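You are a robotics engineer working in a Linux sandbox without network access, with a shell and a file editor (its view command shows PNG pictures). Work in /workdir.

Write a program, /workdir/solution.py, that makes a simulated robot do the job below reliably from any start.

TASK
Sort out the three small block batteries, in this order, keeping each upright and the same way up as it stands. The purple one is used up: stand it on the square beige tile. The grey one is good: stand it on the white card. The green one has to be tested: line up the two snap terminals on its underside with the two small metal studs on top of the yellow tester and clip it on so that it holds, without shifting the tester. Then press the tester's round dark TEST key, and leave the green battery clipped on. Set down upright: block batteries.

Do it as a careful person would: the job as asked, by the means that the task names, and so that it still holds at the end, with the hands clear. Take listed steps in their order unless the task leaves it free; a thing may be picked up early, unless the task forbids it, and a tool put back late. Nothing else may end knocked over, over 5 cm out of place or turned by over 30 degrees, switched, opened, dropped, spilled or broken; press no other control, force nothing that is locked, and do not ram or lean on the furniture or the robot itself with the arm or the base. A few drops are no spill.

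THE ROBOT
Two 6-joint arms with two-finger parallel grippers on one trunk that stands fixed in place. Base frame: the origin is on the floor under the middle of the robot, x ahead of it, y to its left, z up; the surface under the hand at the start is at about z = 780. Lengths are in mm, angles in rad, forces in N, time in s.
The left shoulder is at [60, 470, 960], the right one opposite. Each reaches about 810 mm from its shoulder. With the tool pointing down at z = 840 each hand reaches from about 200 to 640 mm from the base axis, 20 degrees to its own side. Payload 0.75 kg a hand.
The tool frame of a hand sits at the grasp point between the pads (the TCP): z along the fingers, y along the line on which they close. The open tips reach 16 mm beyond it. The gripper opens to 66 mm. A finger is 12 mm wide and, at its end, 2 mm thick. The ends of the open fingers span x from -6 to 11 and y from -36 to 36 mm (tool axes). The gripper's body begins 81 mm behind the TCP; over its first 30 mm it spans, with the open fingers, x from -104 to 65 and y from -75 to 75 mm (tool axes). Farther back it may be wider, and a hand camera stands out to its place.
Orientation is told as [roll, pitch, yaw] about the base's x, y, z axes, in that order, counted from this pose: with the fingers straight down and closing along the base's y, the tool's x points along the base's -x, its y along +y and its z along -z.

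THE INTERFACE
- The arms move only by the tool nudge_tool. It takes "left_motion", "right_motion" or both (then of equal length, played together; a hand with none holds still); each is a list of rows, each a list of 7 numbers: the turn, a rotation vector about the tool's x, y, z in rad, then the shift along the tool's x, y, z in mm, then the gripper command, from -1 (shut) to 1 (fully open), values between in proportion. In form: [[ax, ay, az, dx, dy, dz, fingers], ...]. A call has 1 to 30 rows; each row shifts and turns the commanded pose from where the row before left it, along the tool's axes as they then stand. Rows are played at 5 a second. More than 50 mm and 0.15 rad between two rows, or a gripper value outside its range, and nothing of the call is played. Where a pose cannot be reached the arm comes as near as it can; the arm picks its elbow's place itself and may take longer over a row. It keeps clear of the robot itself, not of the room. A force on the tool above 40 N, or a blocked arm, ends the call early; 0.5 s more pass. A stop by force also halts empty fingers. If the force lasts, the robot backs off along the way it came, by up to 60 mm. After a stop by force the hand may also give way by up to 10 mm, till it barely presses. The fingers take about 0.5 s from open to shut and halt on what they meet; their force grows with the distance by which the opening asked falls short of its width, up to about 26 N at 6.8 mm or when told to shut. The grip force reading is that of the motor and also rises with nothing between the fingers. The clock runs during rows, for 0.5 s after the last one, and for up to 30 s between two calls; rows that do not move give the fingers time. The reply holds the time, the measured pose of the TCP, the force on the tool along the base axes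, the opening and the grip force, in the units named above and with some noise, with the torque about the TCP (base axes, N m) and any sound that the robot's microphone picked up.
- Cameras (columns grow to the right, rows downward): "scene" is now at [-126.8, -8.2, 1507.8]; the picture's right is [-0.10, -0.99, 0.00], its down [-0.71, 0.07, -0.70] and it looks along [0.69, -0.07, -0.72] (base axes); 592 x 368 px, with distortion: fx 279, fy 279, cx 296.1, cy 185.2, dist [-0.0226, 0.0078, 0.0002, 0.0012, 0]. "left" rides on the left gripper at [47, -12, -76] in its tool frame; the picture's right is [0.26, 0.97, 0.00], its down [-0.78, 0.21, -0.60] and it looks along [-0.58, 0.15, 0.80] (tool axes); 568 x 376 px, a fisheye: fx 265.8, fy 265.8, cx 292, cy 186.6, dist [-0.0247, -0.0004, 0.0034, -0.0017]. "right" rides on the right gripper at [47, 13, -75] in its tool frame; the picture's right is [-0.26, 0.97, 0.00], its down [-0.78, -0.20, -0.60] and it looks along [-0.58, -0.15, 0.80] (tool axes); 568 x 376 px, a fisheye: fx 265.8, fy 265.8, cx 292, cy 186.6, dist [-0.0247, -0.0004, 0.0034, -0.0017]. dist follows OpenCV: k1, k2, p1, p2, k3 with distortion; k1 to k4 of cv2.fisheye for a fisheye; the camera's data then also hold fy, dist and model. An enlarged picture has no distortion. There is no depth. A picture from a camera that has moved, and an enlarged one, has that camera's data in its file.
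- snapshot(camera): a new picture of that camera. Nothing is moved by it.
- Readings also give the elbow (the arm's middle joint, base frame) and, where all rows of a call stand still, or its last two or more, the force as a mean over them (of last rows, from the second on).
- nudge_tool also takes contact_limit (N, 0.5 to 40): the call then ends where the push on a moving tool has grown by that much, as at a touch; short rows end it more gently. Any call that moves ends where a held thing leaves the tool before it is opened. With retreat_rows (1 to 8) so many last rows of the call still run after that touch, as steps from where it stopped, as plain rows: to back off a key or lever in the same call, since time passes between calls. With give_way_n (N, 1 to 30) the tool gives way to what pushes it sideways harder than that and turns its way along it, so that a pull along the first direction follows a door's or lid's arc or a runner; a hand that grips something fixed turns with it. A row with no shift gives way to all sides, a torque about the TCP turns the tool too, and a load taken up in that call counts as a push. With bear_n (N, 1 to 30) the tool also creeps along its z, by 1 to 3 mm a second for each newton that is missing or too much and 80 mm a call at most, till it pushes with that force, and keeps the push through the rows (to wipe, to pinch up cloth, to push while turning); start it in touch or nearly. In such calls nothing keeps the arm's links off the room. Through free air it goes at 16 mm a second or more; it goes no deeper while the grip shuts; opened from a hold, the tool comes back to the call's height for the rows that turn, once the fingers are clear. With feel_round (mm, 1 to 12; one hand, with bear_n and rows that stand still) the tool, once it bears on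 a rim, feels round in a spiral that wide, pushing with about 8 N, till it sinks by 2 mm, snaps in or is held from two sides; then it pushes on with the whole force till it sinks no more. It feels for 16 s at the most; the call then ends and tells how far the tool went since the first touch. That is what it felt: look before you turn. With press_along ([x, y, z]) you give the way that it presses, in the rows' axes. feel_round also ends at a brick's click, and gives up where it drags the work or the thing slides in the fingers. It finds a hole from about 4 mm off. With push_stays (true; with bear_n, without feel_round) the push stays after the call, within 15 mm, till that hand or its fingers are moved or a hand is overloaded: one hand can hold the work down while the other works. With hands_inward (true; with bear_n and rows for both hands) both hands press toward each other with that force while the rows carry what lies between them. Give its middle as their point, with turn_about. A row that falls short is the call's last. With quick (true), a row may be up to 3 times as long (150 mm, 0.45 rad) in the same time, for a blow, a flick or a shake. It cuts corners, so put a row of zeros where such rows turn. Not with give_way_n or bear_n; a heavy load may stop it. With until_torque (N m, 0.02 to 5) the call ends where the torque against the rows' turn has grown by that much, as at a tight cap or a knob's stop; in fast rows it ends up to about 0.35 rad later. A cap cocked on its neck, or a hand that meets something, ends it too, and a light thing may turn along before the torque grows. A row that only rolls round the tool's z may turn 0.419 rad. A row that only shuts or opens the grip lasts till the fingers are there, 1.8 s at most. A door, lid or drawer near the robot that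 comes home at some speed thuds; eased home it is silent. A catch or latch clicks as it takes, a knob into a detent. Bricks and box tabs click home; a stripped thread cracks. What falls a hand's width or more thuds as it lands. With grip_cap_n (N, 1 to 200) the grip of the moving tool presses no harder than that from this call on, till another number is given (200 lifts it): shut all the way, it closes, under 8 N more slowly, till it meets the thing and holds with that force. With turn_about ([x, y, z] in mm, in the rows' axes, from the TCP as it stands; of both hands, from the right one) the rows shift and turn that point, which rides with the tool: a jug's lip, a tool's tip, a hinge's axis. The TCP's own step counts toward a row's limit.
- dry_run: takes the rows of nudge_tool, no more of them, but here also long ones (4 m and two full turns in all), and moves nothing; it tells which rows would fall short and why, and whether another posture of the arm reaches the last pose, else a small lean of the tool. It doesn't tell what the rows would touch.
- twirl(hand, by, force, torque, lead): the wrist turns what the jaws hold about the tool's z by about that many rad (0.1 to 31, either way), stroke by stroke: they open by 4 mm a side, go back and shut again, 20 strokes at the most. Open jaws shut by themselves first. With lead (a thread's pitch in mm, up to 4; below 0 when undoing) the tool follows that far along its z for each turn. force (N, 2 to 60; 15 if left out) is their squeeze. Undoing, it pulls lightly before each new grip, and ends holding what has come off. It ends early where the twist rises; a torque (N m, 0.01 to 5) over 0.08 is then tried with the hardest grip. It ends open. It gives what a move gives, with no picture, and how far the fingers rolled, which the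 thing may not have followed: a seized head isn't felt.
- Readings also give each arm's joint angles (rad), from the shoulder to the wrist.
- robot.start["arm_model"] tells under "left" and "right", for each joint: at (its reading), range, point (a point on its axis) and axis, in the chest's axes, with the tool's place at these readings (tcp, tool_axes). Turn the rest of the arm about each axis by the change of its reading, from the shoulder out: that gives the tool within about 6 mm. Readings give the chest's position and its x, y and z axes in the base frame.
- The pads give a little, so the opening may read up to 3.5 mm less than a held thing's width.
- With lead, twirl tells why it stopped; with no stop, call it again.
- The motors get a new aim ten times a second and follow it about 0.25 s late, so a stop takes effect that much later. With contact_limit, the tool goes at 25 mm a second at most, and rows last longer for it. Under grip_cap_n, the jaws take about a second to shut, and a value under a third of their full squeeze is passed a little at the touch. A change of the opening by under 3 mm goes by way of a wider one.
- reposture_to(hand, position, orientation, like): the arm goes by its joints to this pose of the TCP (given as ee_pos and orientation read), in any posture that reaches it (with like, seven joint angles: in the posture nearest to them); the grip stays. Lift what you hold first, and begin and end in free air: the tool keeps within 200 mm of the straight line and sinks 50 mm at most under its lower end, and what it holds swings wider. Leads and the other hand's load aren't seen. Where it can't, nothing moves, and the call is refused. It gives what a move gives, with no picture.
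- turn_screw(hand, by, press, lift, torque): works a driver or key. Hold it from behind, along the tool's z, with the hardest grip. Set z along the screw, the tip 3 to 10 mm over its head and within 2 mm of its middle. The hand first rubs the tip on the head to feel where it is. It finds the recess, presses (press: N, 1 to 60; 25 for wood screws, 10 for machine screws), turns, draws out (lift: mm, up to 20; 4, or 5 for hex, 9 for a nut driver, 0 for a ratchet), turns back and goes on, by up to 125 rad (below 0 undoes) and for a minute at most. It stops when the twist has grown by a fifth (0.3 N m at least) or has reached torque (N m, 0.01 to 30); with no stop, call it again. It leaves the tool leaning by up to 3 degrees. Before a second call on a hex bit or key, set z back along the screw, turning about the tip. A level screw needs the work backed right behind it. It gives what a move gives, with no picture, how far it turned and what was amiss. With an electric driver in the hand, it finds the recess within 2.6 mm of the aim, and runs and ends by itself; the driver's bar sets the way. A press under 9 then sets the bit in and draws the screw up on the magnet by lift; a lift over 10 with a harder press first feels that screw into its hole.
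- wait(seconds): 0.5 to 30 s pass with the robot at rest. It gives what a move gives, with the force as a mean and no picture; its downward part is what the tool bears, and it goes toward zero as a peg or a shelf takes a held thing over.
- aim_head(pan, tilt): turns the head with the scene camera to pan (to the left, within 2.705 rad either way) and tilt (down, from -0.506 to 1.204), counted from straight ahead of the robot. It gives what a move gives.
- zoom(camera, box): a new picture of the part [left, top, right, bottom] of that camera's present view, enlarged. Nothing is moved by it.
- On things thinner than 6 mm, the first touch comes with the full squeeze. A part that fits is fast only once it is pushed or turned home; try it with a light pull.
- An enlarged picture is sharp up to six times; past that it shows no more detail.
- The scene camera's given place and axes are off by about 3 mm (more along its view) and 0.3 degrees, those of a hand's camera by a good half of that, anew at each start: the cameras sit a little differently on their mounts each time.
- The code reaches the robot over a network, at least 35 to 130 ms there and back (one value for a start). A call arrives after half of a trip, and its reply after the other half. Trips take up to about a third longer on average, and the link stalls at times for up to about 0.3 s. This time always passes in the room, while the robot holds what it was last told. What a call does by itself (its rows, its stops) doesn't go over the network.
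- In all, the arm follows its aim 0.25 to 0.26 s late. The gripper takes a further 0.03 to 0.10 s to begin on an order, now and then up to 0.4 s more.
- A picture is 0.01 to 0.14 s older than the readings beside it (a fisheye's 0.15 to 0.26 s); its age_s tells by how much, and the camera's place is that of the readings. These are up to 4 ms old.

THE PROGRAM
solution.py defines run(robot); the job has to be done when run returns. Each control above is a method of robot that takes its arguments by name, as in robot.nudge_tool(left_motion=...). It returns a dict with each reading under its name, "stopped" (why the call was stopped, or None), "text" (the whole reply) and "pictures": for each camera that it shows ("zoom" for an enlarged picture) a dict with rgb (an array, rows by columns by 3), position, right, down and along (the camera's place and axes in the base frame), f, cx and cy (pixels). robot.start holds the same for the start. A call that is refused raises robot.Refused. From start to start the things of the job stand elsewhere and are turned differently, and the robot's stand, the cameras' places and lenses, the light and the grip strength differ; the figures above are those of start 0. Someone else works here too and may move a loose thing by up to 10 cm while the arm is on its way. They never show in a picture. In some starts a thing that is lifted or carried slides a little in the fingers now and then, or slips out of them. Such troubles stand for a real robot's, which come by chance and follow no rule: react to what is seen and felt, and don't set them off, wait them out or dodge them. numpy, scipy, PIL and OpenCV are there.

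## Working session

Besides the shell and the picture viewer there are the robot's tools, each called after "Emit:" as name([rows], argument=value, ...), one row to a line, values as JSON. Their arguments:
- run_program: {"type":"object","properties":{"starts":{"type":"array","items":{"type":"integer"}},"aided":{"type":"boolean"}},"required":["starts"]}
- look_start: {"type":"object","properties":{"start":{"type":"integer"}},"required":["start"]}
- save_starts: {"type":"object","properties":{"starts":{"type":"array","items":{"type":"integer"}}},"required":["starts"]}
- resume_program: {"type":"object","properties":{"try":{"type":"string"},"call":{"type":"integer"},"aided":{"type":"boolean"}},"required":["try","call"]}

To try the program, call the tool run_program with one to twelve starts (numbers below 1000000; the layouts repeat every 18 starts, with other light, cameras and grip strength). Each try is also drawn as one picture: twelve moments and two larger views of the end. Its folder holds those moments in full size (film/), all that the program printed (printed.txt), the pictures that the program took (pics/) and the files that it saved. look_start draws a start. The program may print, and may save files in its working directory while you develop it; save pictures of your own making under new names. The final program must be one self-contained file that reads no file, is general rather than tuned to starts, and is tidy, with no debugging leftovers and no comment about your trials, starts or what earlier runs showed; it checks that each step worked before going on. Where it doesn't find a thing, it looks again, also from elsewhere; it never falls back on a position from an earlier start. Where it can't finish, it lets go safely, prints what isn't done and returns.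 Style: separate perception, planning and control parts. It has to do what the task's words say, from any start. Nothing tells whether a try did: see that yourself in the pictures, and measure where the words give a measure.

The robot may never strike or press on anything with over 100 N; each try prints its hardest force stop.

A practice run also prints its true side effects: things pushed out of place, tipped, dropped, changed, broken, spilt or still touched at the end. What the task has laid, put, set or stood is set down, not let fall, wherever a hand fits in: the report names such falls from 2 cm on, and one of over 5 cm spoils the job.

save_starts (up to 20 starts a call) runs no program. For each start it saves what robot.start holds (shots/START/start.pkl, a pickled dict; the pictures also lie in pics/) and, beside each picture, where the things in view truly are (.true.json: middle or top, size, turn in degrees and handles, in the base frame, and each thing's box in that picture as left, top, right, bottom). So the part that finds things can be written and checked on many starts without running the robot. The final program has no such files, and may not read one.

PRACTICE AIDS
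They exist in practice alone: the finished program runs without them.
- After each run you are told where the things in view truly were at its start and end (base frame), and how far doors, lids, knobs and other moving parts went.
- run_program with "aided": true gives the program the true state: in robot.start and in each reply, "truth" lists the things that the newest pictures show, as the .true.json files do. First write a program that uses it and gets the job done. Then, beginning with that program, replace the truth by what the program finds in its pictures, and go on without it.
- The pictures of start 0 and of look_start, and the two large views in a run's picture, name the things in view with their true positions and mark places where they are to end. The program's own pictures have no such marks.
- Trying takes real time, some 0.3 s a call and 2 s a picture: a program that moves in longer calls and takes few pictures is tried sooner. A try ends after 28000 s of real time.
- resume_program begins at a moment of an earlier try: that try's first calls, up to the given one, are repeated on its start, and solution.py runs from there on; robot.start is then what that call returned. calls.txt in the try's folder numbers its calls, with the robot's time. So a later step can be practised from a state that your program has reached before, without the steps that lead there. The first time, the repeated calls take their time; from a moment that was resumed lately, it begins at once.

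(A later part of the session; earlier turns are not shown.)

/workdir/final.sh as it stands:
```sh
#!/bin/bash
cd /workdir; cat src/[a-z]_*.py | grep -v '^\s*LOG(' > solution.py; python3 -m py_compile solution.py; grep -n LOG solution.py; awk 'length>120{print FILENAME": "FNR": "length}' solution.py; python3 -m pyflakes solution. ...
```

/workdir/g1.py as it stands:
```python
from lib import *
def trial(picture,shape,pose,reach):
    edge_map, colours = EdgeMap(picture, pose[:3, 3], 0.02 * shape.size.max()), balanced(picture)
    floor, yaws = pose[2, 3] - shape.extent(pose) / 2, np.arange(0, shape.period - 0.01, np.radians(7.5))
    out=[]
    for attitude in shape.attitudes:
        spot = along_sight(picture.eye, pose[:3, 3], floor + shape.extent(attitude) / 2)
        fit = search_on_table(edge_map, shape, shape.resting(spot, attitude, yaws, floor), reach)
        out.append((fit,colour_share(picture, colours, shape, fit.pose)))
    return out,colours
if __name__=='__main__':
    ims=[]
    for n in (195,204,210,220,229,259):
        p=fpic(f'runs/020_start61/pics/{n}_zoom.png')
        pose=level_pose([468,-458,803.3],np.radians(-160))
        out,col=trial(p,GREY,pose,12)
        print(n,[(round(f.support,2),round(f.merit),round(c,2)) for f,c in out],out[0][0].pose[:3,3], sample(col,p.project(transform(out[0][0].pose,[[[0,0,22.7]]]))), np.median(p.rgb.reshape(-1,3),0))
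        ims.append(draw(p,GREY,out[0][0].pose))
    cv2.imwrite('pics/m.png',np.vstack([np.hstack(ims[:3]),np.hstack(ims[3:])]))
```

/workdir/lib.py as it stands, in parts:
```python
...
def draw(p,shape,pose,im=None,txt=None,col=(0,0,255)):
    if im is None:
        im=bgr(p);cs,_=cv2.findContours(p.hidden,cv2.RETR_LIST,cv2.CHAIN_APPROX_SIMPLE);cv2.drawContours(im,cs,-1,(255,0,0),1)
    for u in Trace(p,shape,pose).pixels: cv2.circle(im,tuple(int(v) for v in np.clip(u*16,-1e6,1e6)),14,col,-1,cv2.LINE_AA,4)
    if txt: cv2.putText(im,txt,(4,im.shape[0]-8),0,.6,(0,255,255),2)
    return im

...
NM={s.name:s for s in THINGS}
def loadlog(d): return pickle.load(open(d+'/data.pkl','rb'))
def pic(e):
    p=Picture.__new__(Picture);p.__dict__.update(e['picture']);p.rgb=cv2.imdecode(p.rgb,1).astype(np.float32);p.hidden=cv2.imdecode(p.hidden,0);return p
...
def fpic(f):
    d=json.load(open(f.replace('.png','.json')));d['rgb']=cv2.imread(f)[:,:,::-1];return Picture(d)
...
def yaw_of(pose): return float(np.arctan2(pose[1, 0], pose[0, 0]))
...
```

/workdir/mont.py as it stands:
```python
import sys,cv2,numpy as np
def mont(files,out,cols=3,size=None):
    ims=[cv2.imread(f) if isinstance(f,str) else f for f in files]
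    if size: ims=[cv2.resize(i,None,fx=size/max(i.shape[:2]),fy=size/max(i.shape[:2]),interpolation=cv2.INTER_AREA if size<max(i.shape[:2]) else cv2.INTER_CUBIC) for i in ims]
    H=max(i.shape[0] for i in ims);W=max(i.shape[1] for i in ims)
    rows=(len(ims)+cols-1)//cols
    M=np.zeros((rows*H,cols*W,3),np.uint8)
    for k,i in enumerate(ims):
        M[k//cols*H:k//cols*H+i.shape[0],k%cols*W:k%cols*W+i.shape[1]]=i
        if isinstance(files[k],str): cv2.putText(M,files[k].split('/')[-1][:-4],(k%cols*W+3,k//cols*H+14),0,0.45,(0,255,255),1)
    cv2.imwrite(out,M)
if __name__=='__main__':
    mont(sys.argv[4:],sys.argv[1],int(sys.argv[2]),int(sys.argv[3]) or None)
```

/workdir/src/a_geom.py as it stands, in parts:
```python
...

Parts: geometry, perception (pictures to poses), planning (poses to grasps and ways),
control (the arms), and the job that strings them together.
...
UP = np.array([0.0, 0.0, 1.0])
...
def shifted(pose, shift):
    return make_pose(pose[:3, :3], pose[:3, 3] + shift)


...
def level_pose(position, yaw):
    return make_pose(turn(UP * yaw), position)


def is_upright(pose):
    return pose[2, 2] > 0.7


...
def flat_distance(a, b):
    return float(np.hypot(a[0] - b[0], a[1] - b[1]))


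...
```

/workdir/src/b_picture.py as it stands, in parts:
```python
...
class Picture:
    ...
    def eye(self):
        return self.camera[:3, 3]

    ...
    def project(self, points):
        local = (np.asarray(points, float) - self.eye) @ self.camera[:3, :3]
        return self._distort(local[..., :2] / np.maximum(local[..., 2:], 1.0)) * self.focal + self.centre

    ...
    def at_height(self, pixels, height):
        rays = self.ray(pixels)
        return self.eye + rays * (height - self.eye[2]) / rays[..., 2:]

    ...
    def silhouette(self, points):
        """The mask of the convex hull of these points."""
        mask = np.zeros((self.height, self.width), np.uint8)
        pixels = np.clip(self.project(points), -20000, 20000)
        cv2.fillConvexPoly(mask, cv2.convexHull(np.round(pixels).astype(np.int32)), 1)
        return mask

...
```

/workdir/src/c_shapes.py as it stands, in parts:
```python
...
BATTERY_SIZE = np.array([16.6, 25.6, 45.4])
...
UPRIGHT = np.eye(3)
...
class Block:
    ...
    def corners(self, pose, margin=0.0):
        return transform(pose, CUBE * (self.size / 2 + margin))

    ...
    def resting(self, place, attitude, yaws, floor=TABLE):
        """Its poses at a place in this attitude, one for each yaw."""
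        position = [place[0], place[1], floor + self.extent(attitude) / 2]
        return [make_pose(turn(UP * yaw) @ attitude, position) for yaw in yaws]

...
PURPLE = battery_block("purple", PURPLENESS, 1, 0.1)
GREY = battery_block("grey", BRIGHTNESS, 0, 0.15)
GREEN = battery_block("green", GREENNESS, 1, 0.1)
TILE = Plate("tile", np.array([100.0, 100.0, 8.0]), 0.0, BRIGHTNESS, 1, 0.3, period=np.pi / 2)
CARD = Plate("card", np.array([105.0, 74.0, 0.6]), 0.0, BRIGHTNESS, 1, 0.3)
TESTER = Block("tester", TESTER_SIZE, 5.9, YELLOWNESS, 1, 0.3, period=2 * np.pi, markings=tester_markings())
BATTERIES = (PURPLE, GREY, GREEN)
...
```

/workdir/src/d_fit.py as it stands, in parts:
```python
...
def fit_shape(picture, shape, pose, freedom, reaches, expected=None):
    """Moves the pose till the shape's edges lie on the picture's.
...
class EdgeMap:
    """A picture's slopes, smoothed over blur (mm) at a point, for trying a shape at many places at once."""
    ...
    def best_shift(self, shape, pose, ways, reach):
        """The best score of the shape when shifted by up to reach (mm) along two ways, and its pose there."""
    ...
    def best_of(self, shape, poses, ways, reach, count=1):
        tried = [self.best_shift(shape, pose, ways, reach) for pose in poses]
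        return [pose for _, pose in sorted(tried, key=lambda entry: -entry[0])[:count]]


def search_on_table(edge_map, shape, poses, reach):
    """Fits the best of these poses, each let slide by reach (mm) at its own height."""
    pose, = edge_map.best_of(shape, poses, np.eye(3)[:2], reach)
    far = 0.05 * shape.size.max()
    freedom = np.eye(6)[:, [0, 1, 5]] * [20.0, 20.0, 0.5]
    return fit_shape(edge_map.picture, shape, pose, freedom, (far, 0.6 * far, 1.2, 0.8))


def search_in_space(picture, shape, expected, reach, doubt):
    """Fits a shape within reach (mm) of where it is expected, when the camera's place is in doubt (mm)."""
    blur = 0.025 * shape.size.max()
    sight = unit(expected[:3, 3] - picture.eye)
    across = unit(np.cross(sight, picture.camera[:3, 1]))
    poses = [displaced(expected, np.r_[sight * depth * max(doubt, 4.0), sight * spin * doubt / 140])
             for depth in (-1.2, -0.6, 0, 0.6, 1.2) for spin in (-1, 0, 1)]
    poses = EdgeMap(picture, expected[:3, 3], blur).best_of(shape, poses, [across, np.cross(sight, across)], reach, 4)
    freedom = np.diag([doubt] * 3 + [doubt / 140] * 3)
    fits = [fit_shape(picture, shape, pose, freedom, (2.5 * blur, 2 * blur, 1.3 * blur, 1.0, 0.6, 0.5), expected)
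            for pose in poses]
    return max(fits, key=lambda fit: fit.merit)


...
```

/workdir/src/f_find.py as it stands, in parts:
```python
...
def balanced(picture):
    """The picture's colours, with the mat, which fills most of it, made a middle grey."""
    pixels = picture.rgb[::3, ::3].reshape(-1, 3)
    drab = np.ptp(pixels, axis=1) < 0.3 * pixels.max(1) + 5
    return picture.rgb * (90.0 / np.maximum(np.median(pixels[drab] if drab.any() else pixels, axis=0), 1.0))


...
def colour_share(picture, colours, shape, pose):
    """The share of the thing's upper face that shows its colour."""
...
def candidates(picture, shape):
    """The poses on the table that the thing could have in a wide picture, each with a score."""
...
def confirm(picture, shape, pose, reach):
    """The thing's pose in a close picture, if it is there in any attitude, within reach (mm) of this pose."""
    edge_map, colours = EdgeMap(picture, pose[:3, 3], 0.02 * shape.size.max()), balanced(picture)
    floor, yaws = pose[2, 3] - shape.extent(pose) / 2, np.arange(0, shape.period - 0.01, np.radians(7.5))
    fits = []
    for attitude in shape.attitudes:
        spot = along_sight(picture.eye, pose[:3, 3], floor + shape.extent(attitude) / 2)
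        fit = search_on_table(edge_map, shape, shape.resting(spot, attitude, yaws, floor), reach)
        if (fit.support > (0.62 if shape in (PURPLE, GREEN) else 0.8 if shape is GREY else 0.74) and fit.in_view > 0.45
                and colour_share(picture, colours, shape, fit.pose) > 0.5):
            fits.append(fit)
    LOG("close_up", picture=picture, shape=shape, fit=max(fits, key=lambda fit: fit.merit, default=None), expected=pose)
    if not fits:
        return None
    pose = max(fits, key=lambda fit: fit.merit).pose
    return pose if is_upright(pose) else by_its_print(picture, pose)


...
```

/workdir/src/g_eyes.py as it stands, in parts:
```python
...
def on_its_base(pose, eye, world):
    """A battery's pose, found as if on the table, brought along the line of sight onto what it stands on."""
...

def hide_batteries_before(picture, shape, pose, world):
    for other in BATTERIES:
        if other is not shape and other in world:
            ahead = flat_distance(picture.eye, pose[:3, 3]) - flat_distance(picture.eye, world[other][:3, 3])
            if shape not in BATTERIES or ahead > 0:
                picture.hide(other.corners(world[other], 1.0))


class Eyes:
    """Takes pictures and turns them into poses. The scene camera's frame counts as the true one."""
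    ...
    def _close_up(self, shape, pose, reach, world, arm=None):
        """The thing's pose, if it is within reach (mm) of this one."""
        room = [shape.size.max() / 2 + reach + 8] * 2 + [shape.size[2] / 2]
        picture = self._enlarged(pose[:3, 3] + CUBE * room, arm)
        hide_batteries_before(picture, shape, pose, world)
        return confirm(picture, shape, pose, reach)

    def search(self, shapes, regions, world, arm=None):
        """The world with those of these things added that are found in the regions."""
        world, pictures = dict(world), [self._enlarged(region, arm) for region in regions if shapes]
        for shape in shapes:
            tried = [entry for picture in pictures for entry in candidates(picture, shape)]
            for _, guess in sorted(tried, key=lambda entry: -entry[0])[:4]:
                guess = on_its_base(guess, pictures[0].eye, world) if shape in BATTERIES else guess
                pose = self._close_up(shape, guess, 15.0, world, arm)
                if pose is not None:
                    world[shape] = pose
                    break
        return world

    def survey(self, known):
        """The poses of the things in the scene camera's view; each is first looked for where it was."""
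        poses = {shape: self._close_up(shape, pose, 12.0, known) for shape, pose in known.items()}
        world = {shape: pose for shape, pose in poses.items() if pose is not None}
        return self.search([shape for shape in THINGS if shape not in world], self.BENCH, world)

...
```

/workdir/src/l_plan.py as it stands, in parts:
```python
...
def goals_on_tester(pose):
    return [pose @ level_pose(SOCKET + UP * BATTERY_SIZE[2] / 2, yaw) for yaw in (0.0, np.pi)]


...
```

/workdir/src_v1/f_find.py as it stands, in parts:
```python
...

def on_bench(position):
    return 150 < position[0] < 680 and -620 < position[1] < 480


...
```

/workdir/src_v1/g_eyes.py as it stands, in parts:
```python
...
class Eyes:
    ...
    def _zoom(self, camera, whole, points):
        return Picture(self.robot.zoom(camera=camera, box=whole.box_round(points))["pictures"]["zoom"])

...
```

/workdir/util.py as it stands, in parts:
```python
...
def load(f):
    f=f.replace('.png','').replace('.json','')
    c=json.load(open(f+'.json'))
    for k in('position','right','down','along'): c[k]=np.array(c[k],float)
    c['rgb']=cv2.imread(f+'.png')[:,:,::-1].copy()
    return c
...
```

```bash
cd /workdir && cat > g2.py <<'E'
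from g1 import *
rng=np.random.default_rng(0)
for n in (195,204,210):
    p=fpic(f'runs/020_start61/pics/{n}_zoom.png')
    res=[]
    for k in range(10):
        pose=level_pose([470+rng.normal()*1.5,-455+rng.normal()*1.5,803.3],np.radians(-160))
        out,col=trial(p,GREY,pose,12 if n==195 else 15)
        f=out[0][0];res.append((round(float(f.support),2),round(np.degrees(yaw_of(f.pose))),round(f.in_view,2)))
    print(n,res)
p=fpic(f'runs/020_start61/pics/195_zoom.png')
print(p.at_height([p.width/2,p.height/2],803))
for nm,ps in (('purple',level_pose([469,244,811],2.4)),('green',level_pose([425,-49,829],0))):
    m=p.silhouette(GREEN.corners(ps,1.0));print(nm,m.sum(),p.project(ps[:3,3]))
E
python3 g2.py; sed -n 100,120p runs/020_start61/calls.txt | tr '\n' ';'
```

```text
195 [(1.0, 20, np.float64(1.0)), (1.0, 20, np.float64(1.0)), (1.0, 20, np.float64(1.0)), (1.0, 20, np.float64(1.0)), (1.0, 20, np.float64(1.0)), (1.0, 20, np.float64(1.0)), (1.0, 20, np.float64(1.0)), (1.0, 20, np.float64(1.0)), (1.0, 20, np.float64(1.0)), (1.0, 20, np.float64(1.0))]
204 [(1.0, 20, np.float64(1.0)), (1.0, 20, np.float64(1.0)), (1.0, 20, np.float64(1.0)), (1.0, 20, np.float64(1.0)), (1.0, 20, np.float64(1.0)), (1.0, 20, np.float64(1.0)), (1.0, 20, np.float64(1.0)), (1.0, 20, np.float64(1.0)), (1.0, 20, np.float64(1.0)), (1.0, 20, np.float64(1.0))]
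210 [(0.99, 20, np.float64(1.0)), (0.99, 20, np.float64(1.0)), (0.99, 20, np.float64(1.0)), (0.99, 20, np.float64(1.0)), (0.99, 20, np.float64(1.0)), (0.99, 20, np.float64(1.0)), (0.99, 20, np.float64(1.0)), (0.99, 20, np.float64(1.0)), (0.99, 20, np.float64(1.0)), (0.99, 20, np.float64(1.0))]
[ 469.78 -457.35  803.  ]
purple 0 [-2348.96   410.79]
green 0 [-1187.98   390.56]
100 127.3 s nudge_tool;101 128.2 s nudge_tool;102 129.2 s nudge_tool;103 130.1 s nudge_tool;104 131.1 s nudge_tool;105 132.0 s nudge_tool;106 134.2 s nudge_tool;107 136.8 s nudge_tool;108 139.3 s nudge_tool;109 140.4 s aim_head;110 140.6 s snapshot;111 140.7 s zoom;112 140.8 s zoom;113 140.8 s zoom;114 141.0 s zoom;115 141.5 s zoom;116 142.1 s zoom;117 148.0 s nudge_tool;118 149.1 s wait;119 149.1 s zoom;120 150.2 s nudge_tool;
```

```bash
cd /workdir && cat > g3.py <<'E'
from g1 import *
print(cv2.__version__)
rng=np.random.default_rng(0)
R='runs/020_start61/pics/'
for n in (195,204,210,220,229):
    p=fpic(R+f'{n}_zoom.png')
    s=[]
    for k in range(300):
        for c in ([469,244,811],[425,-49,829]):
            s.append(p.silhouette(GREEN.corners(level_pose(np.array(c)+rng.normal(size=3)*3,rng.uniform(0,6)),1.0)).sum())
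    print(n,max(s))
class Fake:
    def __init__(s,ns): s.ns=list(ns)
    def zoom(s,camera,box):
        n=s.ns.pop(0);f=R+f'{n}_zoom.png';d=json.load(open(f.replace('.png','.json')));d['rgb']=cv2.imread(f)[:,:,::-1];print(' zoom',n,np.round(box,1));return {'pictures':{'zoom':d}}
known={TILE:level_pose([468,245,784],np.radians(170)),CARD:level_pose([468,-457,780.3],np.radians(123)),TESTER:level_pose([462,-37,793],np.radians(-32)),PURPLE:level_pose([469,244,810.7],np.radians(139)),GREY:level_pose([468,-458,803.3],np.radians(-160)),GREEN:level_pose([510,-210,802.7],0)}
e=Eyes(Fake([129,130,131,132,133,134]));e.scene=fpic(R+'190_scene.png')
w=e.survey(known)
for s,p in w.items():print(s.name,p[:3,3],np.degrees(yaw_of(p)),is_upright(p))
w[GREEN]=goals_on_tester(w[TESTER])[0]
e=Eyes(Fake([191,192,193,194,195,196,197,198,199,200,202,203,204]));e.scene=fpic(R+'190_scene.png')
w=e.survey(w)
for s,p in w.items():print(s.name,p[:3,3],np.degrees(yaw_of(p)),is_upright(p))
E
ls runs/020_start61/pics | grep png | sed -n 40,62p | tr '\n' ' '; python3 g3.py
```

```text
101_zoom.png 105_zoom.png 107_zoom.png 110_zoom.png 128_scene.png 129_zoom.png 130_zoom.png 131_zoom.png 132_zoom.png 133_zoom.png 134_zoom.png 138_zoom.png 141_zoom.png 144_zoom.png 146_zoom.png 150_zoom.png 153_zoom.png 156_zoom.png 160_zoom.png 163_zoom.png 165_zoom.png 168_zoom.png 172_zoom.png 4.12.0
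195 0
204 0
210 0
220 0
229 0
 zoom 129 [178.8 162.5 224.1 199.2]
 zoom 130 [372.5 147.  424.4 179.8]
 zoom 131 [260.8 152.3 308.1 193.7]
 zoom 132 [184.  159.9 215.9 190.1]
 zoom 133 [382.8 144.4 418.  172.4]
 zoom 134 [315.8 142.2 344.9 169.9]
tile [467.49 249.11 784.  ] 80.07142745736326 True
card [ 470.34 -453.61  780.3 ] 123.5423603021553 True
tester [462.68 -33.18 793.  ] -31.845985332596822 True
purple battery [469.08 248.79 810.7 ] 139.74266953625832 True
grey battery [ 470.51 -454.79  803.3 ] 20.060411635283035 True
green battery [ 511.92 -206.36  802.7 ] 0.7617668487009617 True
 zoom 191 [177.5 162.7 223.  199.4]
 zoom 192 [371.5 146.6 423.2 179.3]
 zoom 193 [259.8 152.2 306.9 193.6]
 zoom 194 [182.5 160.  214.5 190.2]
 zoom 195 [381.8 144.  416.8 171.9]
 zoom 196 [272.5 158.  301.3 188.9]
 zoom 197 [134.1 140.3 258.5 249.5]
 zoom 198 [242.5 133.7 359.5 238.4]
 zoom 199 [322.1 127.5 456.  227.6]
 zoom 200 [196.1 135.6 225.6 163.5]
 zoom 202 [260.2 157.1 289.9 188.7]
 zoom 203 [260.2 157.1 289.9 188.7]
 zoom 204 [387.  148.1 424.6 177.3]
tile [467.49 249.11 784.  ] 80.07262194590506 True
card [ 470.09 -453.56  780.3 ] 123.55539778096674 True
tester [463.07 -32.99 793.  ] -31.58808356614238 True
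purple battery [468.88 248.77 810.7 ] 139.70531329382607 True
green battery [426.55 -45.79 828.7 ] 148.44640022361102 True
```

```bash
cd /workdir && cat >> g3.py <<'E'
print('---')
pose=level_pose([470.51,-454.79,803.3],np.radians(20.06))
for ps in (pose,):
    p=fpic(R+'195_zoom.png')
    w[GREY]=ps
    out,col=trial(p,GREY,ps,12.0);print([(round(f.support,2),round(f.merit),round(c,2),f.in_view) for f,c in out])
    print(confirm(p,GREY,ps,12.0))
    hide_batteries_before(p,GREY,ps,w);print(p.hidden.sum())
    print(confirm(p,GREY,ps,12.0))
    for o in (PURPLE,GREEN): print(p.project(o.corners(w[o],1.0)))
E
python3 g3.py | sed -n '/---/,$p'
```

```text
---
[(np.float64(0.61), 121, 1.0, np.float64(1.0)), (np.float64(0.54), 74, 1.0, np.float64(1.0)), (np.float64(0.48), 67, 1.0, np.float64(1.0))]
None
0
None
[[-2352.62   425.89]
 [-2407.24   306.63]
 [-2276.82   471.12]
 [-2328.74   352.56]
 [-2405.17   472.19]
 [-2462.65   353.64]
 [-2329.12   518.36]
 [-2383.89   400.57]]
[[-1231.33   404.55]
 [-1238.07   281.73]
 [-1134.21   439.29]
 [-1136.71   317.01]
 [-1263.59   455.82]
 [-1271.84   333.79]
 [-1165.59   491.37]
 [-1169.53   369.93]]
```

```bash
cd /workdir && cat > g4.py <<'E'
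from g1 import *
R='runs/020_start61/pics/'
p=fpic(R+'195_zoom.png')
ims=[]
for pose in (level_pose([470.51,-454.79,803.3],0),level_pose([470,-455,803.3],0)):
    em=EdgeMap(p,pose[:3,3],0.02*45.4)
    yaws=np.arange(0,np.pi-0.01,np.radians(7.5))
    tr=[em.best_shift(GREY,q,np.eye(3)[:2],12.0) for q in GREY.resting(pose[:3,3],UPRIGHT,yaws,780.6)]
    print(em.step,[(round(np.degrees(y)),round(s)) for y,(s,q) in zip(yaws,tr)])
    for s,q in sorted(tr,key=lambda e:-e[0])[:3]:
        far=0.05*45.4
        fit=fit_shape(p,GREY,q,np.eye(6)[:, [0, 1, 5]] * [20.0, 20.0, 0.5], (far, 0.6 * far, 1.2, 0.8))
        print(round(s),q[:3,3],round(np.degrees(yaw_of(q))),'->',fit.pose[:3,3],round(np.degrees(yaw_of(fit.pose))),fit.support,fit.merit)
        ims.append(draw(p,GREY,fit.pose,im=draw(p,GREY,q,col=(255,0,0))))
cv2.imwrite('pics/m.png',np.vstack([np.hstack(ims[:3]),np.hstack(ims[3:])]))
E
python3 g4.py
```

```text
0.908 [(0, 185), (7, 242), (15, 285), (22, 306), (30, 250), (37, 127), (45, 87), (52, 80), (60, 85), (68, 70), (75, 88), (82, 131), (90, 146), (97, 149), (105, 151), (112, 169), (120, 180), (127, 178), (135, 153), (142, 164), (150, 159), (158, 165), (165, 150), (172, 150)]
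306 [ 468.69 -453.88  803.3 ] 22 -> [ 468.31 -453.52  803.3 ] 20 0.6054421768707483 120.59305415311297
285 [ 469.6  -454.79  803.3 ] 15 -> [ 470.32 -454.96  803.3 ] 20 1.0 301.5019352117268
250 [ 469.6  -454.79  803.3 ] 30 -> [ 470.32 -454.96  803.3 ] 20 1.0 301.5015768597285
0.908 [(0, 181), (7, 245), (15, 287), (22, 311), (30, 248), (37, 125), (45, 90), (52, 80), (60, 86), (68, 69), (75, 89), (82, 131), (90, 147), (97, 148), (105, 153), (112, 173), (120, 173), (127, 178), (135, 154), (142, 166), (150, 159), (158, 163), (165, 149), (172, 150)]
311 [ 469.09 -454.09  803.3 ] 22 -> [ 470.32 -454.96  803.3 ] 20 1.0 301.5197098071472
287 [ 469.09 -454.09  803.3 ] 15 -> [ 470.32 -454.96  803.3 ] 20 1.0 301.50013447095887
248 [ 470.  -455.   803.3] 30 -> [ 470.32 -454.96  803.3 ] 20 1.0 301.50633700112223
```

View /workdir/pics/m.png

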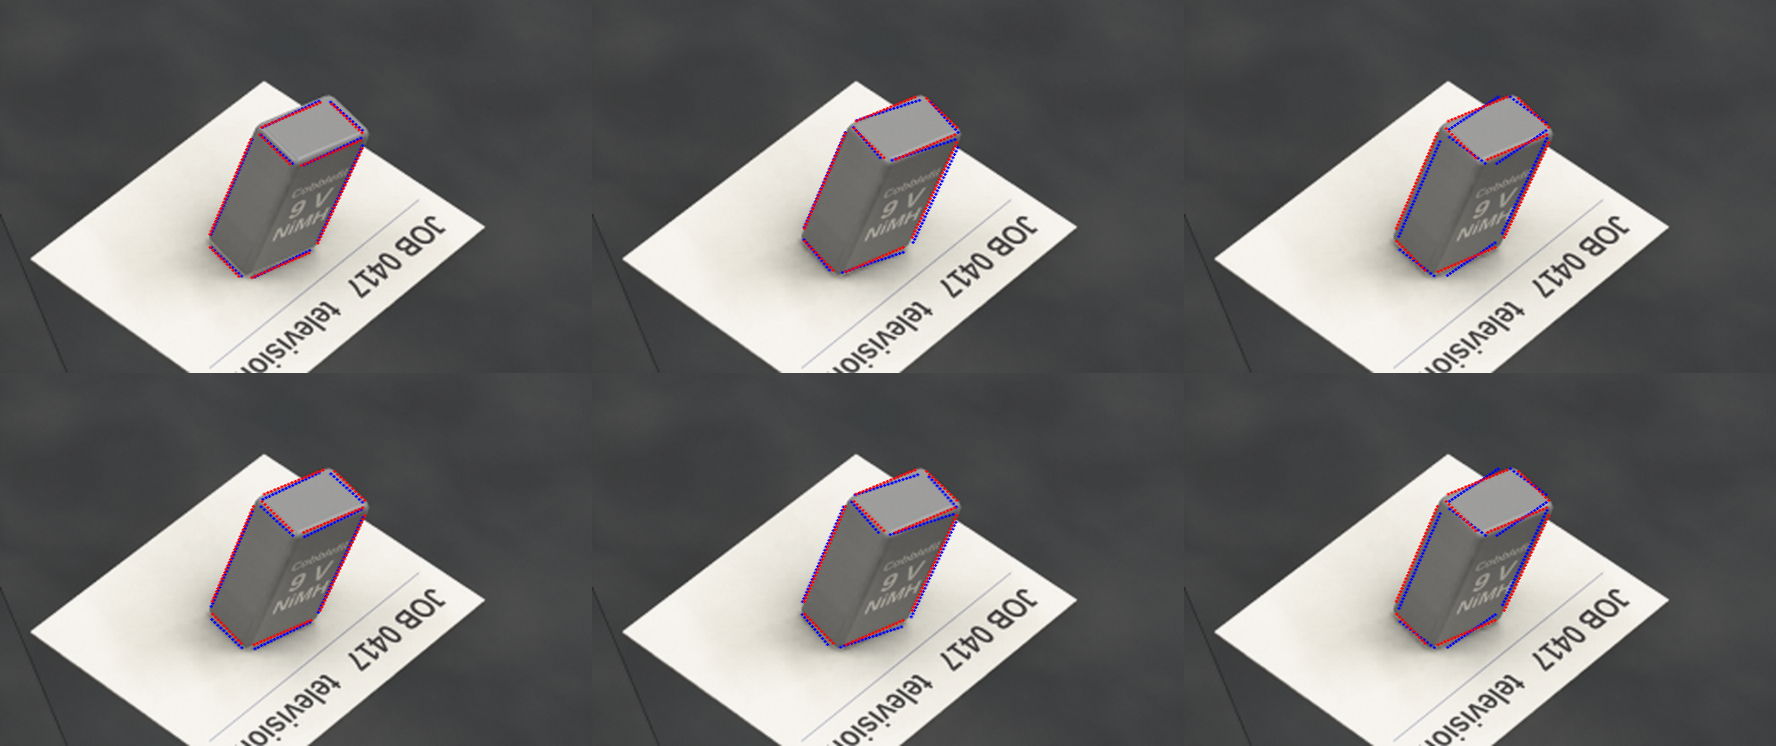

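```bash
cd /workdir && nproc && python3 - <<'E'
s=open('src/d_fit.py').read()
old=s[s.index('def search_on_table'):s.index('def search_in_space')]
new='''def search_on_table(edge_map, shape, poses, reach, count=1):
    """The best fit from the count best of these poses, each let slide by reach (mm) at its own height."""
    far = 0.05 * shape.size.max()
    freedom = np.eye(6)[:, [0, 1, 5]] * [20.0, 20.0, 0.5]
    fits = [fit_shape(edge_map.picture, shape, pose, freedom, (far, 0.6 * far, 1.2, 0.8))
            for pose in edge_map.best_of(shape, poses, np.eye(3)[:2], reach, count)]
    return max(fits, key=lambda fit: fit.merit)


'''
open('src/d_fit.py','w').write(s.replace(old,new))
s=open('src/f_find.py').read()
s=s.replace("fit = search_on_table(edge_map, shape, shape.resting(spot, attitude, yaws, floor), reach)","fit = search_on_table(edge_map, shape, shape.resting(spot, attitude, yaws, floor), reach, 4)")
open('src/f_find.py','w').write(s)
E
cat > g5.py <<'E'
import os
os.environ['OMP_NUM_THREADS']='1';os.environ['OPENBLAS_NUM_THREADS']='1'
from lib import *
import lib, multiprocessing as mp
cv2.setNumThreads(1)
def up(picture,shape,pose,count):
    em=EdgeMap(picture, pose[:3, 3], 0.02 * shape.size.max())
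    yaws=np.arange(0, shape.period - 0.01, np.radians(7.5))
    return search_on_table(em,shape,shape.resting(pose[:3,3],UPRIGHT,yaws,pose[2,3]-shape.size[2]/2),12.0,count)
def job(f):
    d=json.load(open(f.replace('.png','.json')))
    if d['position'][2]<1400 or d['f']<2500: return None
    p=fpic(f);col=balanced(p);best=None
    for shape,zs in ((PURPLE,(802.7,810.7)),(GREY,(802.7,)),(GREEN,(802.7,828.7))):
        for z in zs:
            pose=level_pose(p.at_height([p.width/2,p.height/2],z),0)
            if colour_share(p,col,shape,pose)<0.4: continue
            fit=up(p,shape,pose,4)
            if fit.support>0.8 and colour_share(p,col,shape,fit.pose)>0.5 and (best is None or fit.merit>best[1].merit): best=shape,fit
    if best is None: return None
    shape,ref=best;rng=np.random.default_rng(1);out=[]
    for k in range(5):
        pose=shifted(ref.pose,np.r_[rng.uniform(-3,3,2),0])
        out.append([(lambda fit:(fit.support,flat_distance(fit.pose[:3,3],ref.pose[:3,3])))(up(p,shape,pose,c)) for c in (1,4)])
    return f,shape.name,ref.support,np.array(out)
if __name__=='__main__':
    fs=sorted(glob.glob('runs/020_*/pics/*_zoom.png'))
    with mp.Pool(os.cpu_count()) as P: R=[r for r in P.map(job,fs,4) if r]
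    pickle.dump(R,open('pics/g5.pkl','wb'))
    for nm in ('purple battery','grey battery','green battery'):
        A=np.vstack([r[3] for r in R if r[1]==nm]);print(nm,len(A),'min ref',min(r[2] for r in R if r[1]==nm),'off>0.7:',(A[:,:,1]>0.7).sum(0),'support<0.8',(A[:,:,0]<0.8).sum(0))
E
timeout 570 python3 g5.py
```

```text
2
purple battery 305 min ref 0.8161764705882353 off>0.7: [0 0] support<0.8 [0 0]
grey battery 310 min ref 0.8979591836734694 off>0.7: [0 0] support<0.8 [0 0]
green battery 305 min ref 0.9319727891156463 off>0.7: [0 0] support<0.8 [0 0]
```

```bash
cd /workdir && cat > g6.py <<'E'
from g1 import *
R='runs/020_start61/pics/'
w={TILE:level_pose([467.49,249.11,784],np.radians(80)),CARD:level_pose([470.09,-453.56,780.3],np.radians(123.5)),TESTER:level_pose([463,-33,793],np.radians(-31.6)),PURPLE:level_pose([468.88,248.77,810.7],np.radians(139.7)),GREEN:level_pose([426.55,-45.79,828.7],np.radians(148.4))}
print(confirm(fpic(R+'195_zoom.png'),GREY,level_pose([470.51,-454.79,803.3],0.35),12.0))
for wide,n in (((197,198,199),204),((207,208,209),210),((217,218,219),220)):
    ps=[fpic(R+f'{k}_zoom.png') for k in wide]
    tried=sorted([e for p in ps for e in candidates(p,GREY)],key=lambda e:-e[0])
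    for s,g in tried[:6]:
        g2=on_its_base(g,ps[0].eye,w);print('  ',round(s,2),g[:3,3],is_upright(g),g2[:3,3])
        if flat_distance(g2[:3,3],[470,-455])<40:
            c=confirm(fpic(R+f'{n}_zoom.png'),GREY,g2,15.0);print(n,None if c is None else c[:3,3])
E
python3 g6.py
```

```text
[[   0.94   -0.34    0.    470.32]
 [   0.34    0.94    0.   -454.96]
 [   0.      0.      1.    803.3 ]
 [   0.      0.      0.      1.  ]]
   0.81 [606.27 222.17 792.8 ] False [606.27 222.17 792.8 ]
   0.79 [466.76  -6.94 788.3 ] False [444.8   -7.02 814.3 ]
   0.79 [466.76  -6.94 788.3 ] False [444.8   -7.02 814.3 ]
   0.79 [ 458.06 -479.3   788.3 ] False [ 457.56 -478.9   788.9 ]
204 None
   0.75 [440.5  -16.79 802.7 ] True [440.5  -16.79 802.7 ]
   0.75 [ 266.64 -122.06  792.8 ] False [ 266.64 -122.06  792.8 ]
   0.81 [ 457.14 -478.41  788.3 ] False [ 456.64 -478.    788.9 ]
210 None
   0.81 [605.25 221.97 792.8 ] False [605.25 221.97 792.8 ]
   0.78 [469.19  -2.54 788.3 ] False [447.09  -1.82 814.3 ]
   0.78 [469.19  -2.54 788.3 ] False [447.09  -1.82 814.3 ]
   0.77 [465.35  -8.73 788.3 ] False [443.39  -7.79 814.3 ]
   0.76 [469.25  -2.39 788.3 ] False [447.14  -1.68 814.3 ]
   1.45 [ 472.02 -455.25  802.7 ] True [ 471.5  -454.88  803.3 ]
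220 [ 471.03 -454.85  803.3 ]
   1.45 [ 471.93 -455.32  802.7 ] True [ 471.41 -454.95  803.3 ]
220 [ 471.03 -454.85  803.3 ]
   1.45 [ 471.93 -455.32  802.7 ] True [ 471.41 -454.95  803.3 ]
220 [ 471.03 -454.85  803.3 ]
   1.45 [ 471.93 -455.32  802.7 ] True [ 471.41 -454.95  803.3 ]
220 [ 471.03 -454.85  803.3 ]
   1.45 [ 471.93 -455.32  802.7 ] True [ 471.41 -454.95  803.3 ]
220 [ 471.03 -454.85  803.3 ]
   1.09 [692.3   93.99 788.3 ] False [692.3   93.99 788.3 ]
```

```bash
cd /workdir && python3 - <<'E'
s=open('src/g_eyes.py').read()
old='''            for _, guess in sorted(tried, key=lambda entry: -entry[0])[:4]:
                guess = on_its_base(guess, pictures[0].eye, world) if shape in BATTERIES else guess
                pose = self._close_up(shape, guess, 15.0, world, arm)
'''
new='''            guesses = [guess for _, guess in sorted(tried, key=lambda entry: -entry[0])[:4]]
            if shape in BATTERIES:
                guesses = [on_its_base(guess, pictures[0].eye, world) for guess in guesses]
                guesses += on_plates(world) if arm is None else []
            for guess in guesses:
                pose = self._close_up(shape, guess, 15.0, world, arm)
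'''
assert old in s
s=s.replace(old,new)
old='def hide_batteries_before'
new='''def on_plates(world):
    """The poses of a battery standing in the middle of the tile and of the card."""
    return [shifted(world[plate], UP * (plate.size[2] + BATTERY_SIZE[2]) / 2)
            for plate in (TILE, CARD) if plate in world]


def hide_batteries_before'''
s=s.replace(old,new)
open('src/g_eyes.py','w').write(s)
E
for f in t9 t10 t11 t12; do echo "== $f"; cat $f.py; done
```

```text
== t9
from lib import *
from multiprocessing import Pool
np.set_printoptions(precision=2)
def one(a):
    d,ins=a
    L=loadlog(d)['log'];tr=None;ih=fh=None;out=None
    G=replace(GREEN,size=BATTERY_SIZE-2*np.array(ins))
    for e in L:
        if e['tag']=='call' and e['truth']: tr={t['name']:t for t in e['truth']}
        if e['tag']=='in_hand': ih=e
        if e['tag']=='look' and e['shape']=='tester' and e.get('held') is not None and 'green block battery' in tr: out=(e,ih,tr)
    e,ih,tr=out
    fit=search_between_pads(pic(ih),G,ih['expected'],ih['reading'])
    # free refit, as after the grasp
    p=pic(ih);f2=search_in_space(p,G,fit.pose,5.0,2.0)
    res=[]
    for f in (fit,f2):
        held=inverse(ih['reading'])@f.pose
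        t=tr['fuse and battery tester'];g=tr['green block battery'];T=level_pose([*t['centre'][:2],793],np.radians(t['yaw']))
        est=T@inverse(e['seen'])@held;tool=T@inverse(e['seen']);hd=turn(UP*tool_angles(tool)[2])
        res.append(np.r_[(est[:3,3]-g['centre'])@hd,np.degrees(np.cross(UP,est[:3,2])@hd)[:2],e['gap']])
    return np.array(res)
runs=sorted(glob.glob('runs/01[34]_*'))
with Pool(8) as P:
    for ins in [(0,0,0),(.12,.12,.12),(.2,.2,.2),(.3,.3,.3)]:
        R=np.array(P.map(one,[(d,ins) for d in runs]))
        for k in (0,1):
            for nm,m in (('thin',R[:,0,5]<20),('wide',R[:,0,5]>20)):
                print(ins,k,nm,m.sum(),'mean',R[m,k,:5].mean(0),'sd',R[m,k,:5].std(0))
== t10
from lib import *
import lib
from multiprocessing import Pool
def one(d):
    out=[];mar=[]
    for e in loadlog(d)['log']:
        if e['tag']=='close_up' and e['fit'] and 'battery' in e['shape']:
            sh=NM[e['shape']];p=pic(e);fits=[];orig=lib.search_on_table
            def spy(*a): f=orig(*a);fits.append(f);return f
            lib.search_on_table=spy;r=confirm(p,sh,e['expected'],12.0);lib.search_on_table=orig
            m=[f.merit for f in fits];mar.append(max(m[1:])/m[0])
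            if r is None or not is_upright(r) or flat_distance(r[:3,3],e['fit']['pose'][:3,3])>1.5 or mar[-1]>.9:
                out.append('%s %d %s %s merits %s sup %s'%(d[-11:],e['call'],e['shape'][:5],None if r is None else ('up' if is_upright(r) else 'LYING'),np.round(m),np.round([f.support for f in fits],2)))
    return out,mar
if __name__=='__main__':
    cv2.setNumThreads(1);M=[]
    with Pool(2) as p:
        for o,m in p.imap(one,sys.argv[1:]):
            M+=m
            for l in o: print(l)
    print(len(M),np.percentile(M,[50,90,99,100]))
== t11
from lib import *
import lib,copy
ims=[]
for d,calls in (('018_start1',(299,)),('018_start4',(170,391))):
    for e in loadlog('runs/'+d)['log']:
        if e['tag']=='close_up' and e['call'] in calls:
            sh=NM[e['shape']]
            for st in (0,2.2,4):
                p=pic(e);fits=[];orig=lib.search_on_table
                if st: p.erase_print(e['expected'][:3,3],st)
                def spy(*a): f=orig(*a);fits.append(f);return f
                lib.search_on_table=spy;r=confirm(p,sh,e['expected'],15.0);lib.search_on_table=orig
                f=max(fits,key=lambda f:f.merit);print(d,st,p.pixels_per_mm(f.pose[:3,3]),[(round(f.merit),round(f.support,2)) for f in fits])
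                ims.append(draw(p,sh,f.pose))
mont(ims,'pics/m.png',3,420)
== t12
from lib import *
S={}
for d in sorted(glob.glob('runs/01[3457]*')):
    for e in loadlog(d)['log']:
        if e['tag']=='close_up' and e['fit']: S.setdefault(e['shape'],[]).append(e['fit']['support'])
for k,v in S.items(): print(k,len(v),np.percentile(v,[0,1,5,50]))
for e in loadlog('runs/018_start4')['log']:
    if e['tag']=='close_up' and e['call'] in(170,391): p=pic(e);print(e['expected'][:3,3],p.at_height([p.width/2,p.height*.87],780))
```

```bash
cd /workdir && cat > g7.py <<'E'
import os
os.environ['OMP_NUM_THREADS']='1';os.environ['OPENBLAS_NUM_THREADS']='1'
from lib import *
import lib
from multiprocessing import Pool
def one(d):
    out=[];n=[0,0]
    for e in loadlog(d)['log']:
        if e['tag']=='close_up':
            sh=NM[e['shape']];p=pic(e);r=confirm(p,sh,e['expected'],14.0);old=e['fit']['pose'] if e['fit'] else None
            n[old is None]+=1
            if (r is None)!=(old is None) or (r is not None and (is_upright(r)!=is_upright(old) or flat_distance(r[:3,3],old[:3,3])>1.0)):
                out.append('%s %d %s old %s new %s'%(d[-11:],e['call'],e['shape'][:6],None if old is None else (old[:3,3],is_upright(old)),None if r is None else (r[:3,3],is_upright(r))))
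    return out,n
if __name__=='__main__':
    cv2.setNumThreads(1);N=np.zeros(2)
    with Pool(2) as p:
        for o,n in p.imap(one,sys.argv[1:]):
            N+=n
            for l in o: print(l,flush=True)
    print('accepted before, rejected before',N)
E
ls -d runs/01[5789]*/data.pkl | wc -l; timeout 570 python3 g7.py $(ls runs/01[789]*/data.pkl | xargs -n1 dirname)
```

```text
31
017_start37 12 grey b old None new (array([ 334.62, -141.73,  802.7 ]), np.True_)
017_start45 144 grey b old None new (array([ 354.89, -402.32,  802.7 ]), np.True_)
017_start55 8 tile old (array([392.5 , 295.19, 784.  ]), np.True_) new (array([391.49, 295.17, 784.  ]), np.True_)
017_start55 100 tile old (array([392.53, 295.26, 784.  ]), np.True_) new (array([391.7 , 295.97, 784.  ]), np.True_)
017_start55 154 tile old (array([392.53, 295.25, 784.  ]), np.True_) new (array([391.7 , 295.97, 784.  ]), np.True_)
/018_start1 42 purple old None new (array([364.79, 207.34, 792.8 ]), np.False_)
/018_start1 48 purple old None new (array([364.71, 207.13, 792.8 ]), np.False_)
/018_start1 54 purple old None new (array([363.59, 205.48, 792.8 ]), np.False_)
/018_start1 55 purple old None new (array([363.54, 205.47, 792.8 ]), np.False_)
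/018_start1 61 purple old None new (array([366.84, 209.03, 792.8 ]), np.False_)
/018_start1 62 purple old None new (array([366.7 , 208.96, 792.8 ]), np.False_)
/018_start1 66 purple old None new (array([362.88, 181.65, 792.8 ]), np.False_)
/018_start1 70 purple old None new (array([365.53, 179.58, 792.8 ]), np.False_)
/018_start1 74 purple old None new (array([345.41, 182.99, 792.8 ]), np.False_)
/018_start1 78 purple old None new (array([361.13, 184.18, 792.8 ]), np.False_)
/018_start1 79 purple old None new (array([361.17, 184.2 , 792.8 ]), np.False_)
/018_start1 105 purple old None new (array([364.63, 207.3 , 792.8 ]), np.False_)
/018_start1 111 purple old None new (array([363.52, 205.54, 792.8 ]), np.False_)
/018_start1 112 purple old None new (array([363.52, 205.47, 792.8 ]), np.False_)
/018_start1 118 purple old None new (array([366.65, 208.89, 792.8 ]), np.False_)
/018_start1 119 purple old None new (array([366.73, 208.93, 792.8 ]), np.False_)
/018_start1 123 purple old None new (array([362.66, 180.97, 792.8 ]), np.False_)
/018_start1 127 purple old None new (array([365.19, 179.81, 792.8 ]), np.False_)
/018_start1 131 purple old None new (array([345.82, 182.96, 792.8 ]), np.False_)
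/018_start1 135 purple old None new (array([359.59, 183.76, 792.8 ]), np.False_)
/018_start1 136 purple old None new (array([359.58, 183.8 , 792.8 ]), np.False_)
/018_start1 161 purple old None new (array([364.5 , 207.17, 792.8 ]), np.False_)
/018_start1 167 purple old None new (array([363.66, 205.55, 792.8 ]), np.False_)
/018_start1 168 purple old None new (array([363.39, 205.41, 792.8 ]), np.False_)
/018_start1 174 purple old None new (array([366.56, 208.93, 792.8 ]), np.False_)
/018_start1 175 purple old None new (array([366.49, 208.88, 792.8 ]), np.False_)
/018_start1 179 purple old None new (array([363.04, 181.37, 792.8 ]), np.False_)
/018_start1 183 purple old None new (array([365.42, 179.82, 792.8 ]), np.False_)
/018_start1 187 purple old None new (array([345.9 , 183.09, 792.8 ]), np.False_)
/018_start1 191 purple old None new (array([360.15, 183.77, 792.8 ]), np.False_)
/018_start1 216 purple old None new (array([364.69, 207.2 , 792.8 ]), np.False_)
/018_start1 222 purple old None new (array([363.43, 205.44, 792.8 ]), np.False_)
/018_start1 223 purple old None new (array([363.34, 205.43, 792.8 ]), np.False_)
/018_start1 229 purple old None new (array([366.43, 208.82, 792.8 ]), np.False_)
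/018_start1 230 purple old None new (array([366.49, 208.88, 792.8 ]), np.False_)
/018_start1 234 purple old None new (array([363.37, 181.54, 792.8 ]), np.False_)
/018_start1 238 purple old None new (array([365.6 , 179.77, 792.8 ]), np.False_)
/018_start1 242 purple old None new (array([345.44, 182.98, 792.8 ]), np.False_)
/018_start1 243 purple old None new (array([345.45, 182.89, 792.8 ]), np.False_)
/018_start1 247 purple old None new (array([361.25, 184.07, 792.8 ]), np.False_)
/018_start1 248 purple old None new (array([361.26, 184.07, 792.8 ]), np.False_)
/018_start1 273 purple old None new (array([364.46, 207.17, 792.8 ]), np.False_)
/018_start1 279 purple old None new (array([363.34, 205.48, 792.8 ]), np.False_)
/018_start1 280 purple old None new (array([363.28, 205.46, 792.8 ]), np.False_)
/018_start1 286 purple old None new (array([366.64, 209.01, 792.8 ]), np.False_)
/018_start1 287 purple old None new (array([366.7 , 209.14, 792.8 ]), np.False_)
/018_start1 291 purple old None new (array([361.9 , 180.79, 792.8 ]), np.False_)
/018_start1 295 purple old None new (array([365.31, 179.69, 792.8 ]), np.False_)
/018_start1 299 purple old (array([334.18, 170.89, 802.7 ]), np.True_) new (array([345.52, 183.16, 792.8 ]), np.False_)
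/018_start1 317 purple old None new (array([364.49, 207.28, 792.8 ]), np.False_)
/018_start3 47 purple old None new (array([392.72, 175.92, 788.3 ]), np.False_)
/018_start3 55 purple old None new (array([391.78, 175.77, 788.3 ]), np.False_)
/018_start3 56 purple old None new (array([391.78, 175.76, 788.3 ]), np.False_)
/018_start3 63 purple old None new (array([393.78, 175.73, 788.3 ]), np.False_)
/018_start3 64 purple old None new (array([393.59, 175.41, 788.3 ]), np.False_)
/018_start3 72 purple old None new (array([387.34, 177.06, 788.3 ]), np.False_)
/018_start3 73 purple old None new (array([387.29, 177.08, 788.3 ]), np.False_)
/018_start3 74 purple old None new (array([387.34, 177.06, 788.3 ]), np.False_)
/018_start3 78 purple old None new (array([382.07, 183.28, 788.3 ]), np.False_)
/018_start3 83 purple old None new (array([380.87, 177.88, 788.3 ]), np.False_)
/018_start3 84 purple old None new (array([380.86, 177.98, 788.3 ]), np.False_)
/018_start3 85 purple old None new (array([380.86, 178.  , 788.3 ]), np.False_)
/018_start3 111 purple old None new (array([393.  , 176.13, 788.3 ]), np.False_)
/018_start3 119 purple old None new (array([391.91, 175.84, 788.3 ]), np.False_)
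/018_start3 120 purple old None new (array([391.92, 175.84, 788.3 ]), np.False_)
/018_start3 121 purple old None new (array([391.76, 175.88, 788.3 ]), np.False_)
/018_start3 127 purple old None new (array([393.67, 175.42, 788.3 ]), np.False_)
/018_start3 128 purple old None new (array([393.74, 175.7 , 788.3 ]), np.False_)
/018_start3 136 purple old None new (array([387.35, 177.17, 788.3 ]), np.False_)
/018_start3 137 purple old None new (array([387.31, 177.13, 788.3 ]), np.False_)
/018_start3 138 purple old None new (array([387.28, 177.14, 788.3 ]), np.False_)
/018_start3 142 purple old None new (array([382.16, 183.11, 788.3 ]), np.False_)
/018_start3 143 purple old None new (array([382.37, 183.38, 788.3 ]), np.False_)
/018_start3 147 purple old None new (array([380.9 , 178.07, 788.3 ]), np.False_)
/018_start3 148 purple old None new (array([381.02, 178.24, 788.3 ]), np.False_)
/018_start3 149 purple old None new (array([380.95, 178.06, 788.3 ]), np.False_)
/018_start3 174 purple old None new (array([393.07, 176.22, 788.3 ]), np.False_)
/018_start3 182 purple old None new (array([391.84, 175.81, 788.3 ]), np.False_)
/018_start3 183 purple old None new (array([391.84, 175.82, 788.3 ]), np.False_)
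/018_start3 184 purple old None new (array([391.72, 175.83, 788.3 ]), np.False_)
/018_start3 190 purple old None new (array([393.54, 175.46, 788.3 ]), np.False_)
/018_start3 191 purple old None new (array([393.66, 175.81, 788.3 ]), np.False_)
/018_start3 199 purple old None new (array([387.11, 177.22, 788.3 ]), np.False_)
/018_start3 200 purple old None new (array([387.06, 177.23, 788.3 ]), np.False_)
/018_start3 201 purple old None new (array([387.01, 177.2 , 788.3 ]), np.False_)
/018_start3 205 purple old None new (array([382.21, 183.62, 788.3 ]), np.False_)
/018_start3 206 purple old None new (array([382.08, 183.46, 788.3 ]), np.False_)
/018_start3 210 purple old None new (array([380.84, 178.19, 788.3 ]), np.False_)
/018_start3 211 purple old None new (array([380.78, 178.  , 788.3 ]), np.False_)
/018_start3 212 purple old None new (array([380.79, 178.27, 788.3 ]), np.False_)
/018_start3 237 purple old None new (array([393.01, 176.26, 788.3 ]), np.False_)
/018_start3 245 purple old None new (array([391.9 , 175.74, 788.3 ]), np.False_)
/018_start3 246 purple old None new (array([391.78, 175.68, 788.3 ]), np.False_)
/018_start3 253 purple old None new (array([393.63, 175.74, 788.3 ]), np.False_)
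/018_start3 254 purple old None new (array([393.56, 175.38, 788.3 ]), np.False_)
/018_start3 262 purple old None new (array([387.32, 177.01, 788.3 ]), np.False_)
/018_start3 263 purple old None new (array([387.28, 176.98, 788.3 ]), np.False_)
/018_start3 264 purple old None new (array([387.33, 177.  , 788.3 ]), np.False_)
/018_start3 268 purple old None new (array([382.3 , 183.26, 788.3 ]), np.False_)
/018_start3 269 purple old None new (array([382.35, 183.21, 788.3 ]), np.False_)
/018_start3 273 purple old None new (array([381.01, 178.17, 788.3 ]), np.False_)
/018_start3 274 purple old None new (array([381.01, 178.17, 788.3 ]), np.False_)
/018_start3 275 purple old None new (array([381.02, 178.11, 788.3 ]), np.False_)
/018_start3 300 purple old None new (array([392.89, 175.9 , 788.3 ]), np.False_)
/018_start3 308 purple old None new (array([391.81, 175.83, 788.3 ]), np.False_)
/018_start3 309 purple old None new (array([391.81, 175.84, 788.3 ]), np.False_)
/018_start3 316 purple old None new (array([393.72, 175.49, 788.3 ]), np.False_)
/018_start3 317 purple old None new (array([393.64, 175.35, 788.3 ]), np.False_)
/018_start3 322 purple old None new (array([387.79, 182.48, 788.3 ]), np.False_)
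/018_start3 326 purple old None new (array([387.19, 176.86, 788.3 ]), np.False_)
/018_start3 327 purple old None new (array([387.15, 176.86, 788.3 ]), np.False_)
/018_start3 328 purple old None new (array([387.21, 176.82, 788.3 ]), np.False_)
/018_start3 332 purple old None new (array([382.3 , 183.31, 788.3 ]), np.False_)
/018_start3 333 purple old None new (array([382.3 , 183.28, 788.3 ]), np.False_)
/018_start3 337 purple old None new (array([381.08, 178.  , 788.3 ]), np.False_)
/018_start3 338 purple old None new (array([381.08, 178.12, 788.3 ]), np.False_)
/018_start3 363 purple old None new (array([392.91, 175.94, 788.3 ]), np.False_)
/018_start4 170 grey b old (array([257.13,   6.61, 802.7 ]), np.True_) new None
/018_start4 241 grey b old None new (array([ 433.45, -264.82,  788.3 ]), np.False_)
/018_start4 242 grey b old None new (array([ 433.39, -264.81,  788.3 ]), np.False_)
/018_start4 252 grey b old None new (array([ 411.34, -361.77,  793.4 ]), np.False_)
/018_start4 319 grey b old None new (array([ 433.  , -264.94,  788.3 ]), np.False_)
/018_start4 320 grey b old None new (array([ 433.06, -264.93,  788.3 ]), np.False_)
/018_start4 326 grey b old None new (array([ 450.28, -277.3 ,  788.3 ]), np.False_)
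/018_start4 331 grey b old None new (array([ 411.31, -361.05,  793.4 ]), np.False_)
/018_start4 391 grey b old (array([261.67,   4.6 , 802.7 ]), np.True_) new None
/018_start4 462 grey b old None new (array([ 432.9 , -264.96,  788.3 ]), np.False_)
/018_start4 463 grey b old None new (array([ 432.88, -264.93,  788.3 ]), np.False_)
/018_start4 473 grey b old None new (array([ 411.24, -361.38,  793.4 ]), np.False_)
/019_start1 41 purple old None new (array([366.66, 209.76, 788.3 ]), np.False_)
/019_start4 166 grey b old None new (array([ 443.95, -247.54,  792.8 ]), np.False_)
accepted before, rejected before [794. 304.]
```

```bash
cd /workdir && python3 - <<'E'
from lib import *
for d,c in (('017_start37',12),('017_start45',144),('019_start1',41),('019_start4',166)):
    tr={}
    for e in loadlog('runs/'+d)['log']:
        if e['tag']=='call' and e.get('truth') and e['call']<=c: tr.update({t['name']:t for t in e['truth']})
    print(d,[(n,t['centre']) for n,t in tr.items() if n[:4] in('grey','purp')])
E
./final.sh; cp solution.py final_v2.py
```

```text
017_start37 [('purple block battery', [340.0, 185.0, 803.0]), ('grey block battery', [328.0, -145.0, 803.0])]
017_start45 [('purple block battery', [350.0, 133.0, 811.0]), ('grey block battery', [355.0, -402.0, 803.0])]
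019_start1 [('purple block battery', [367.0, 207.0, 788.0]), ('grey block battery', [328.0, -145.0, 803.0])]
019_start4 [('purple block battery', [467.0, 300.0, 811.0]), ('grey block battery', [441.0, -249.0, 793.0])]
```

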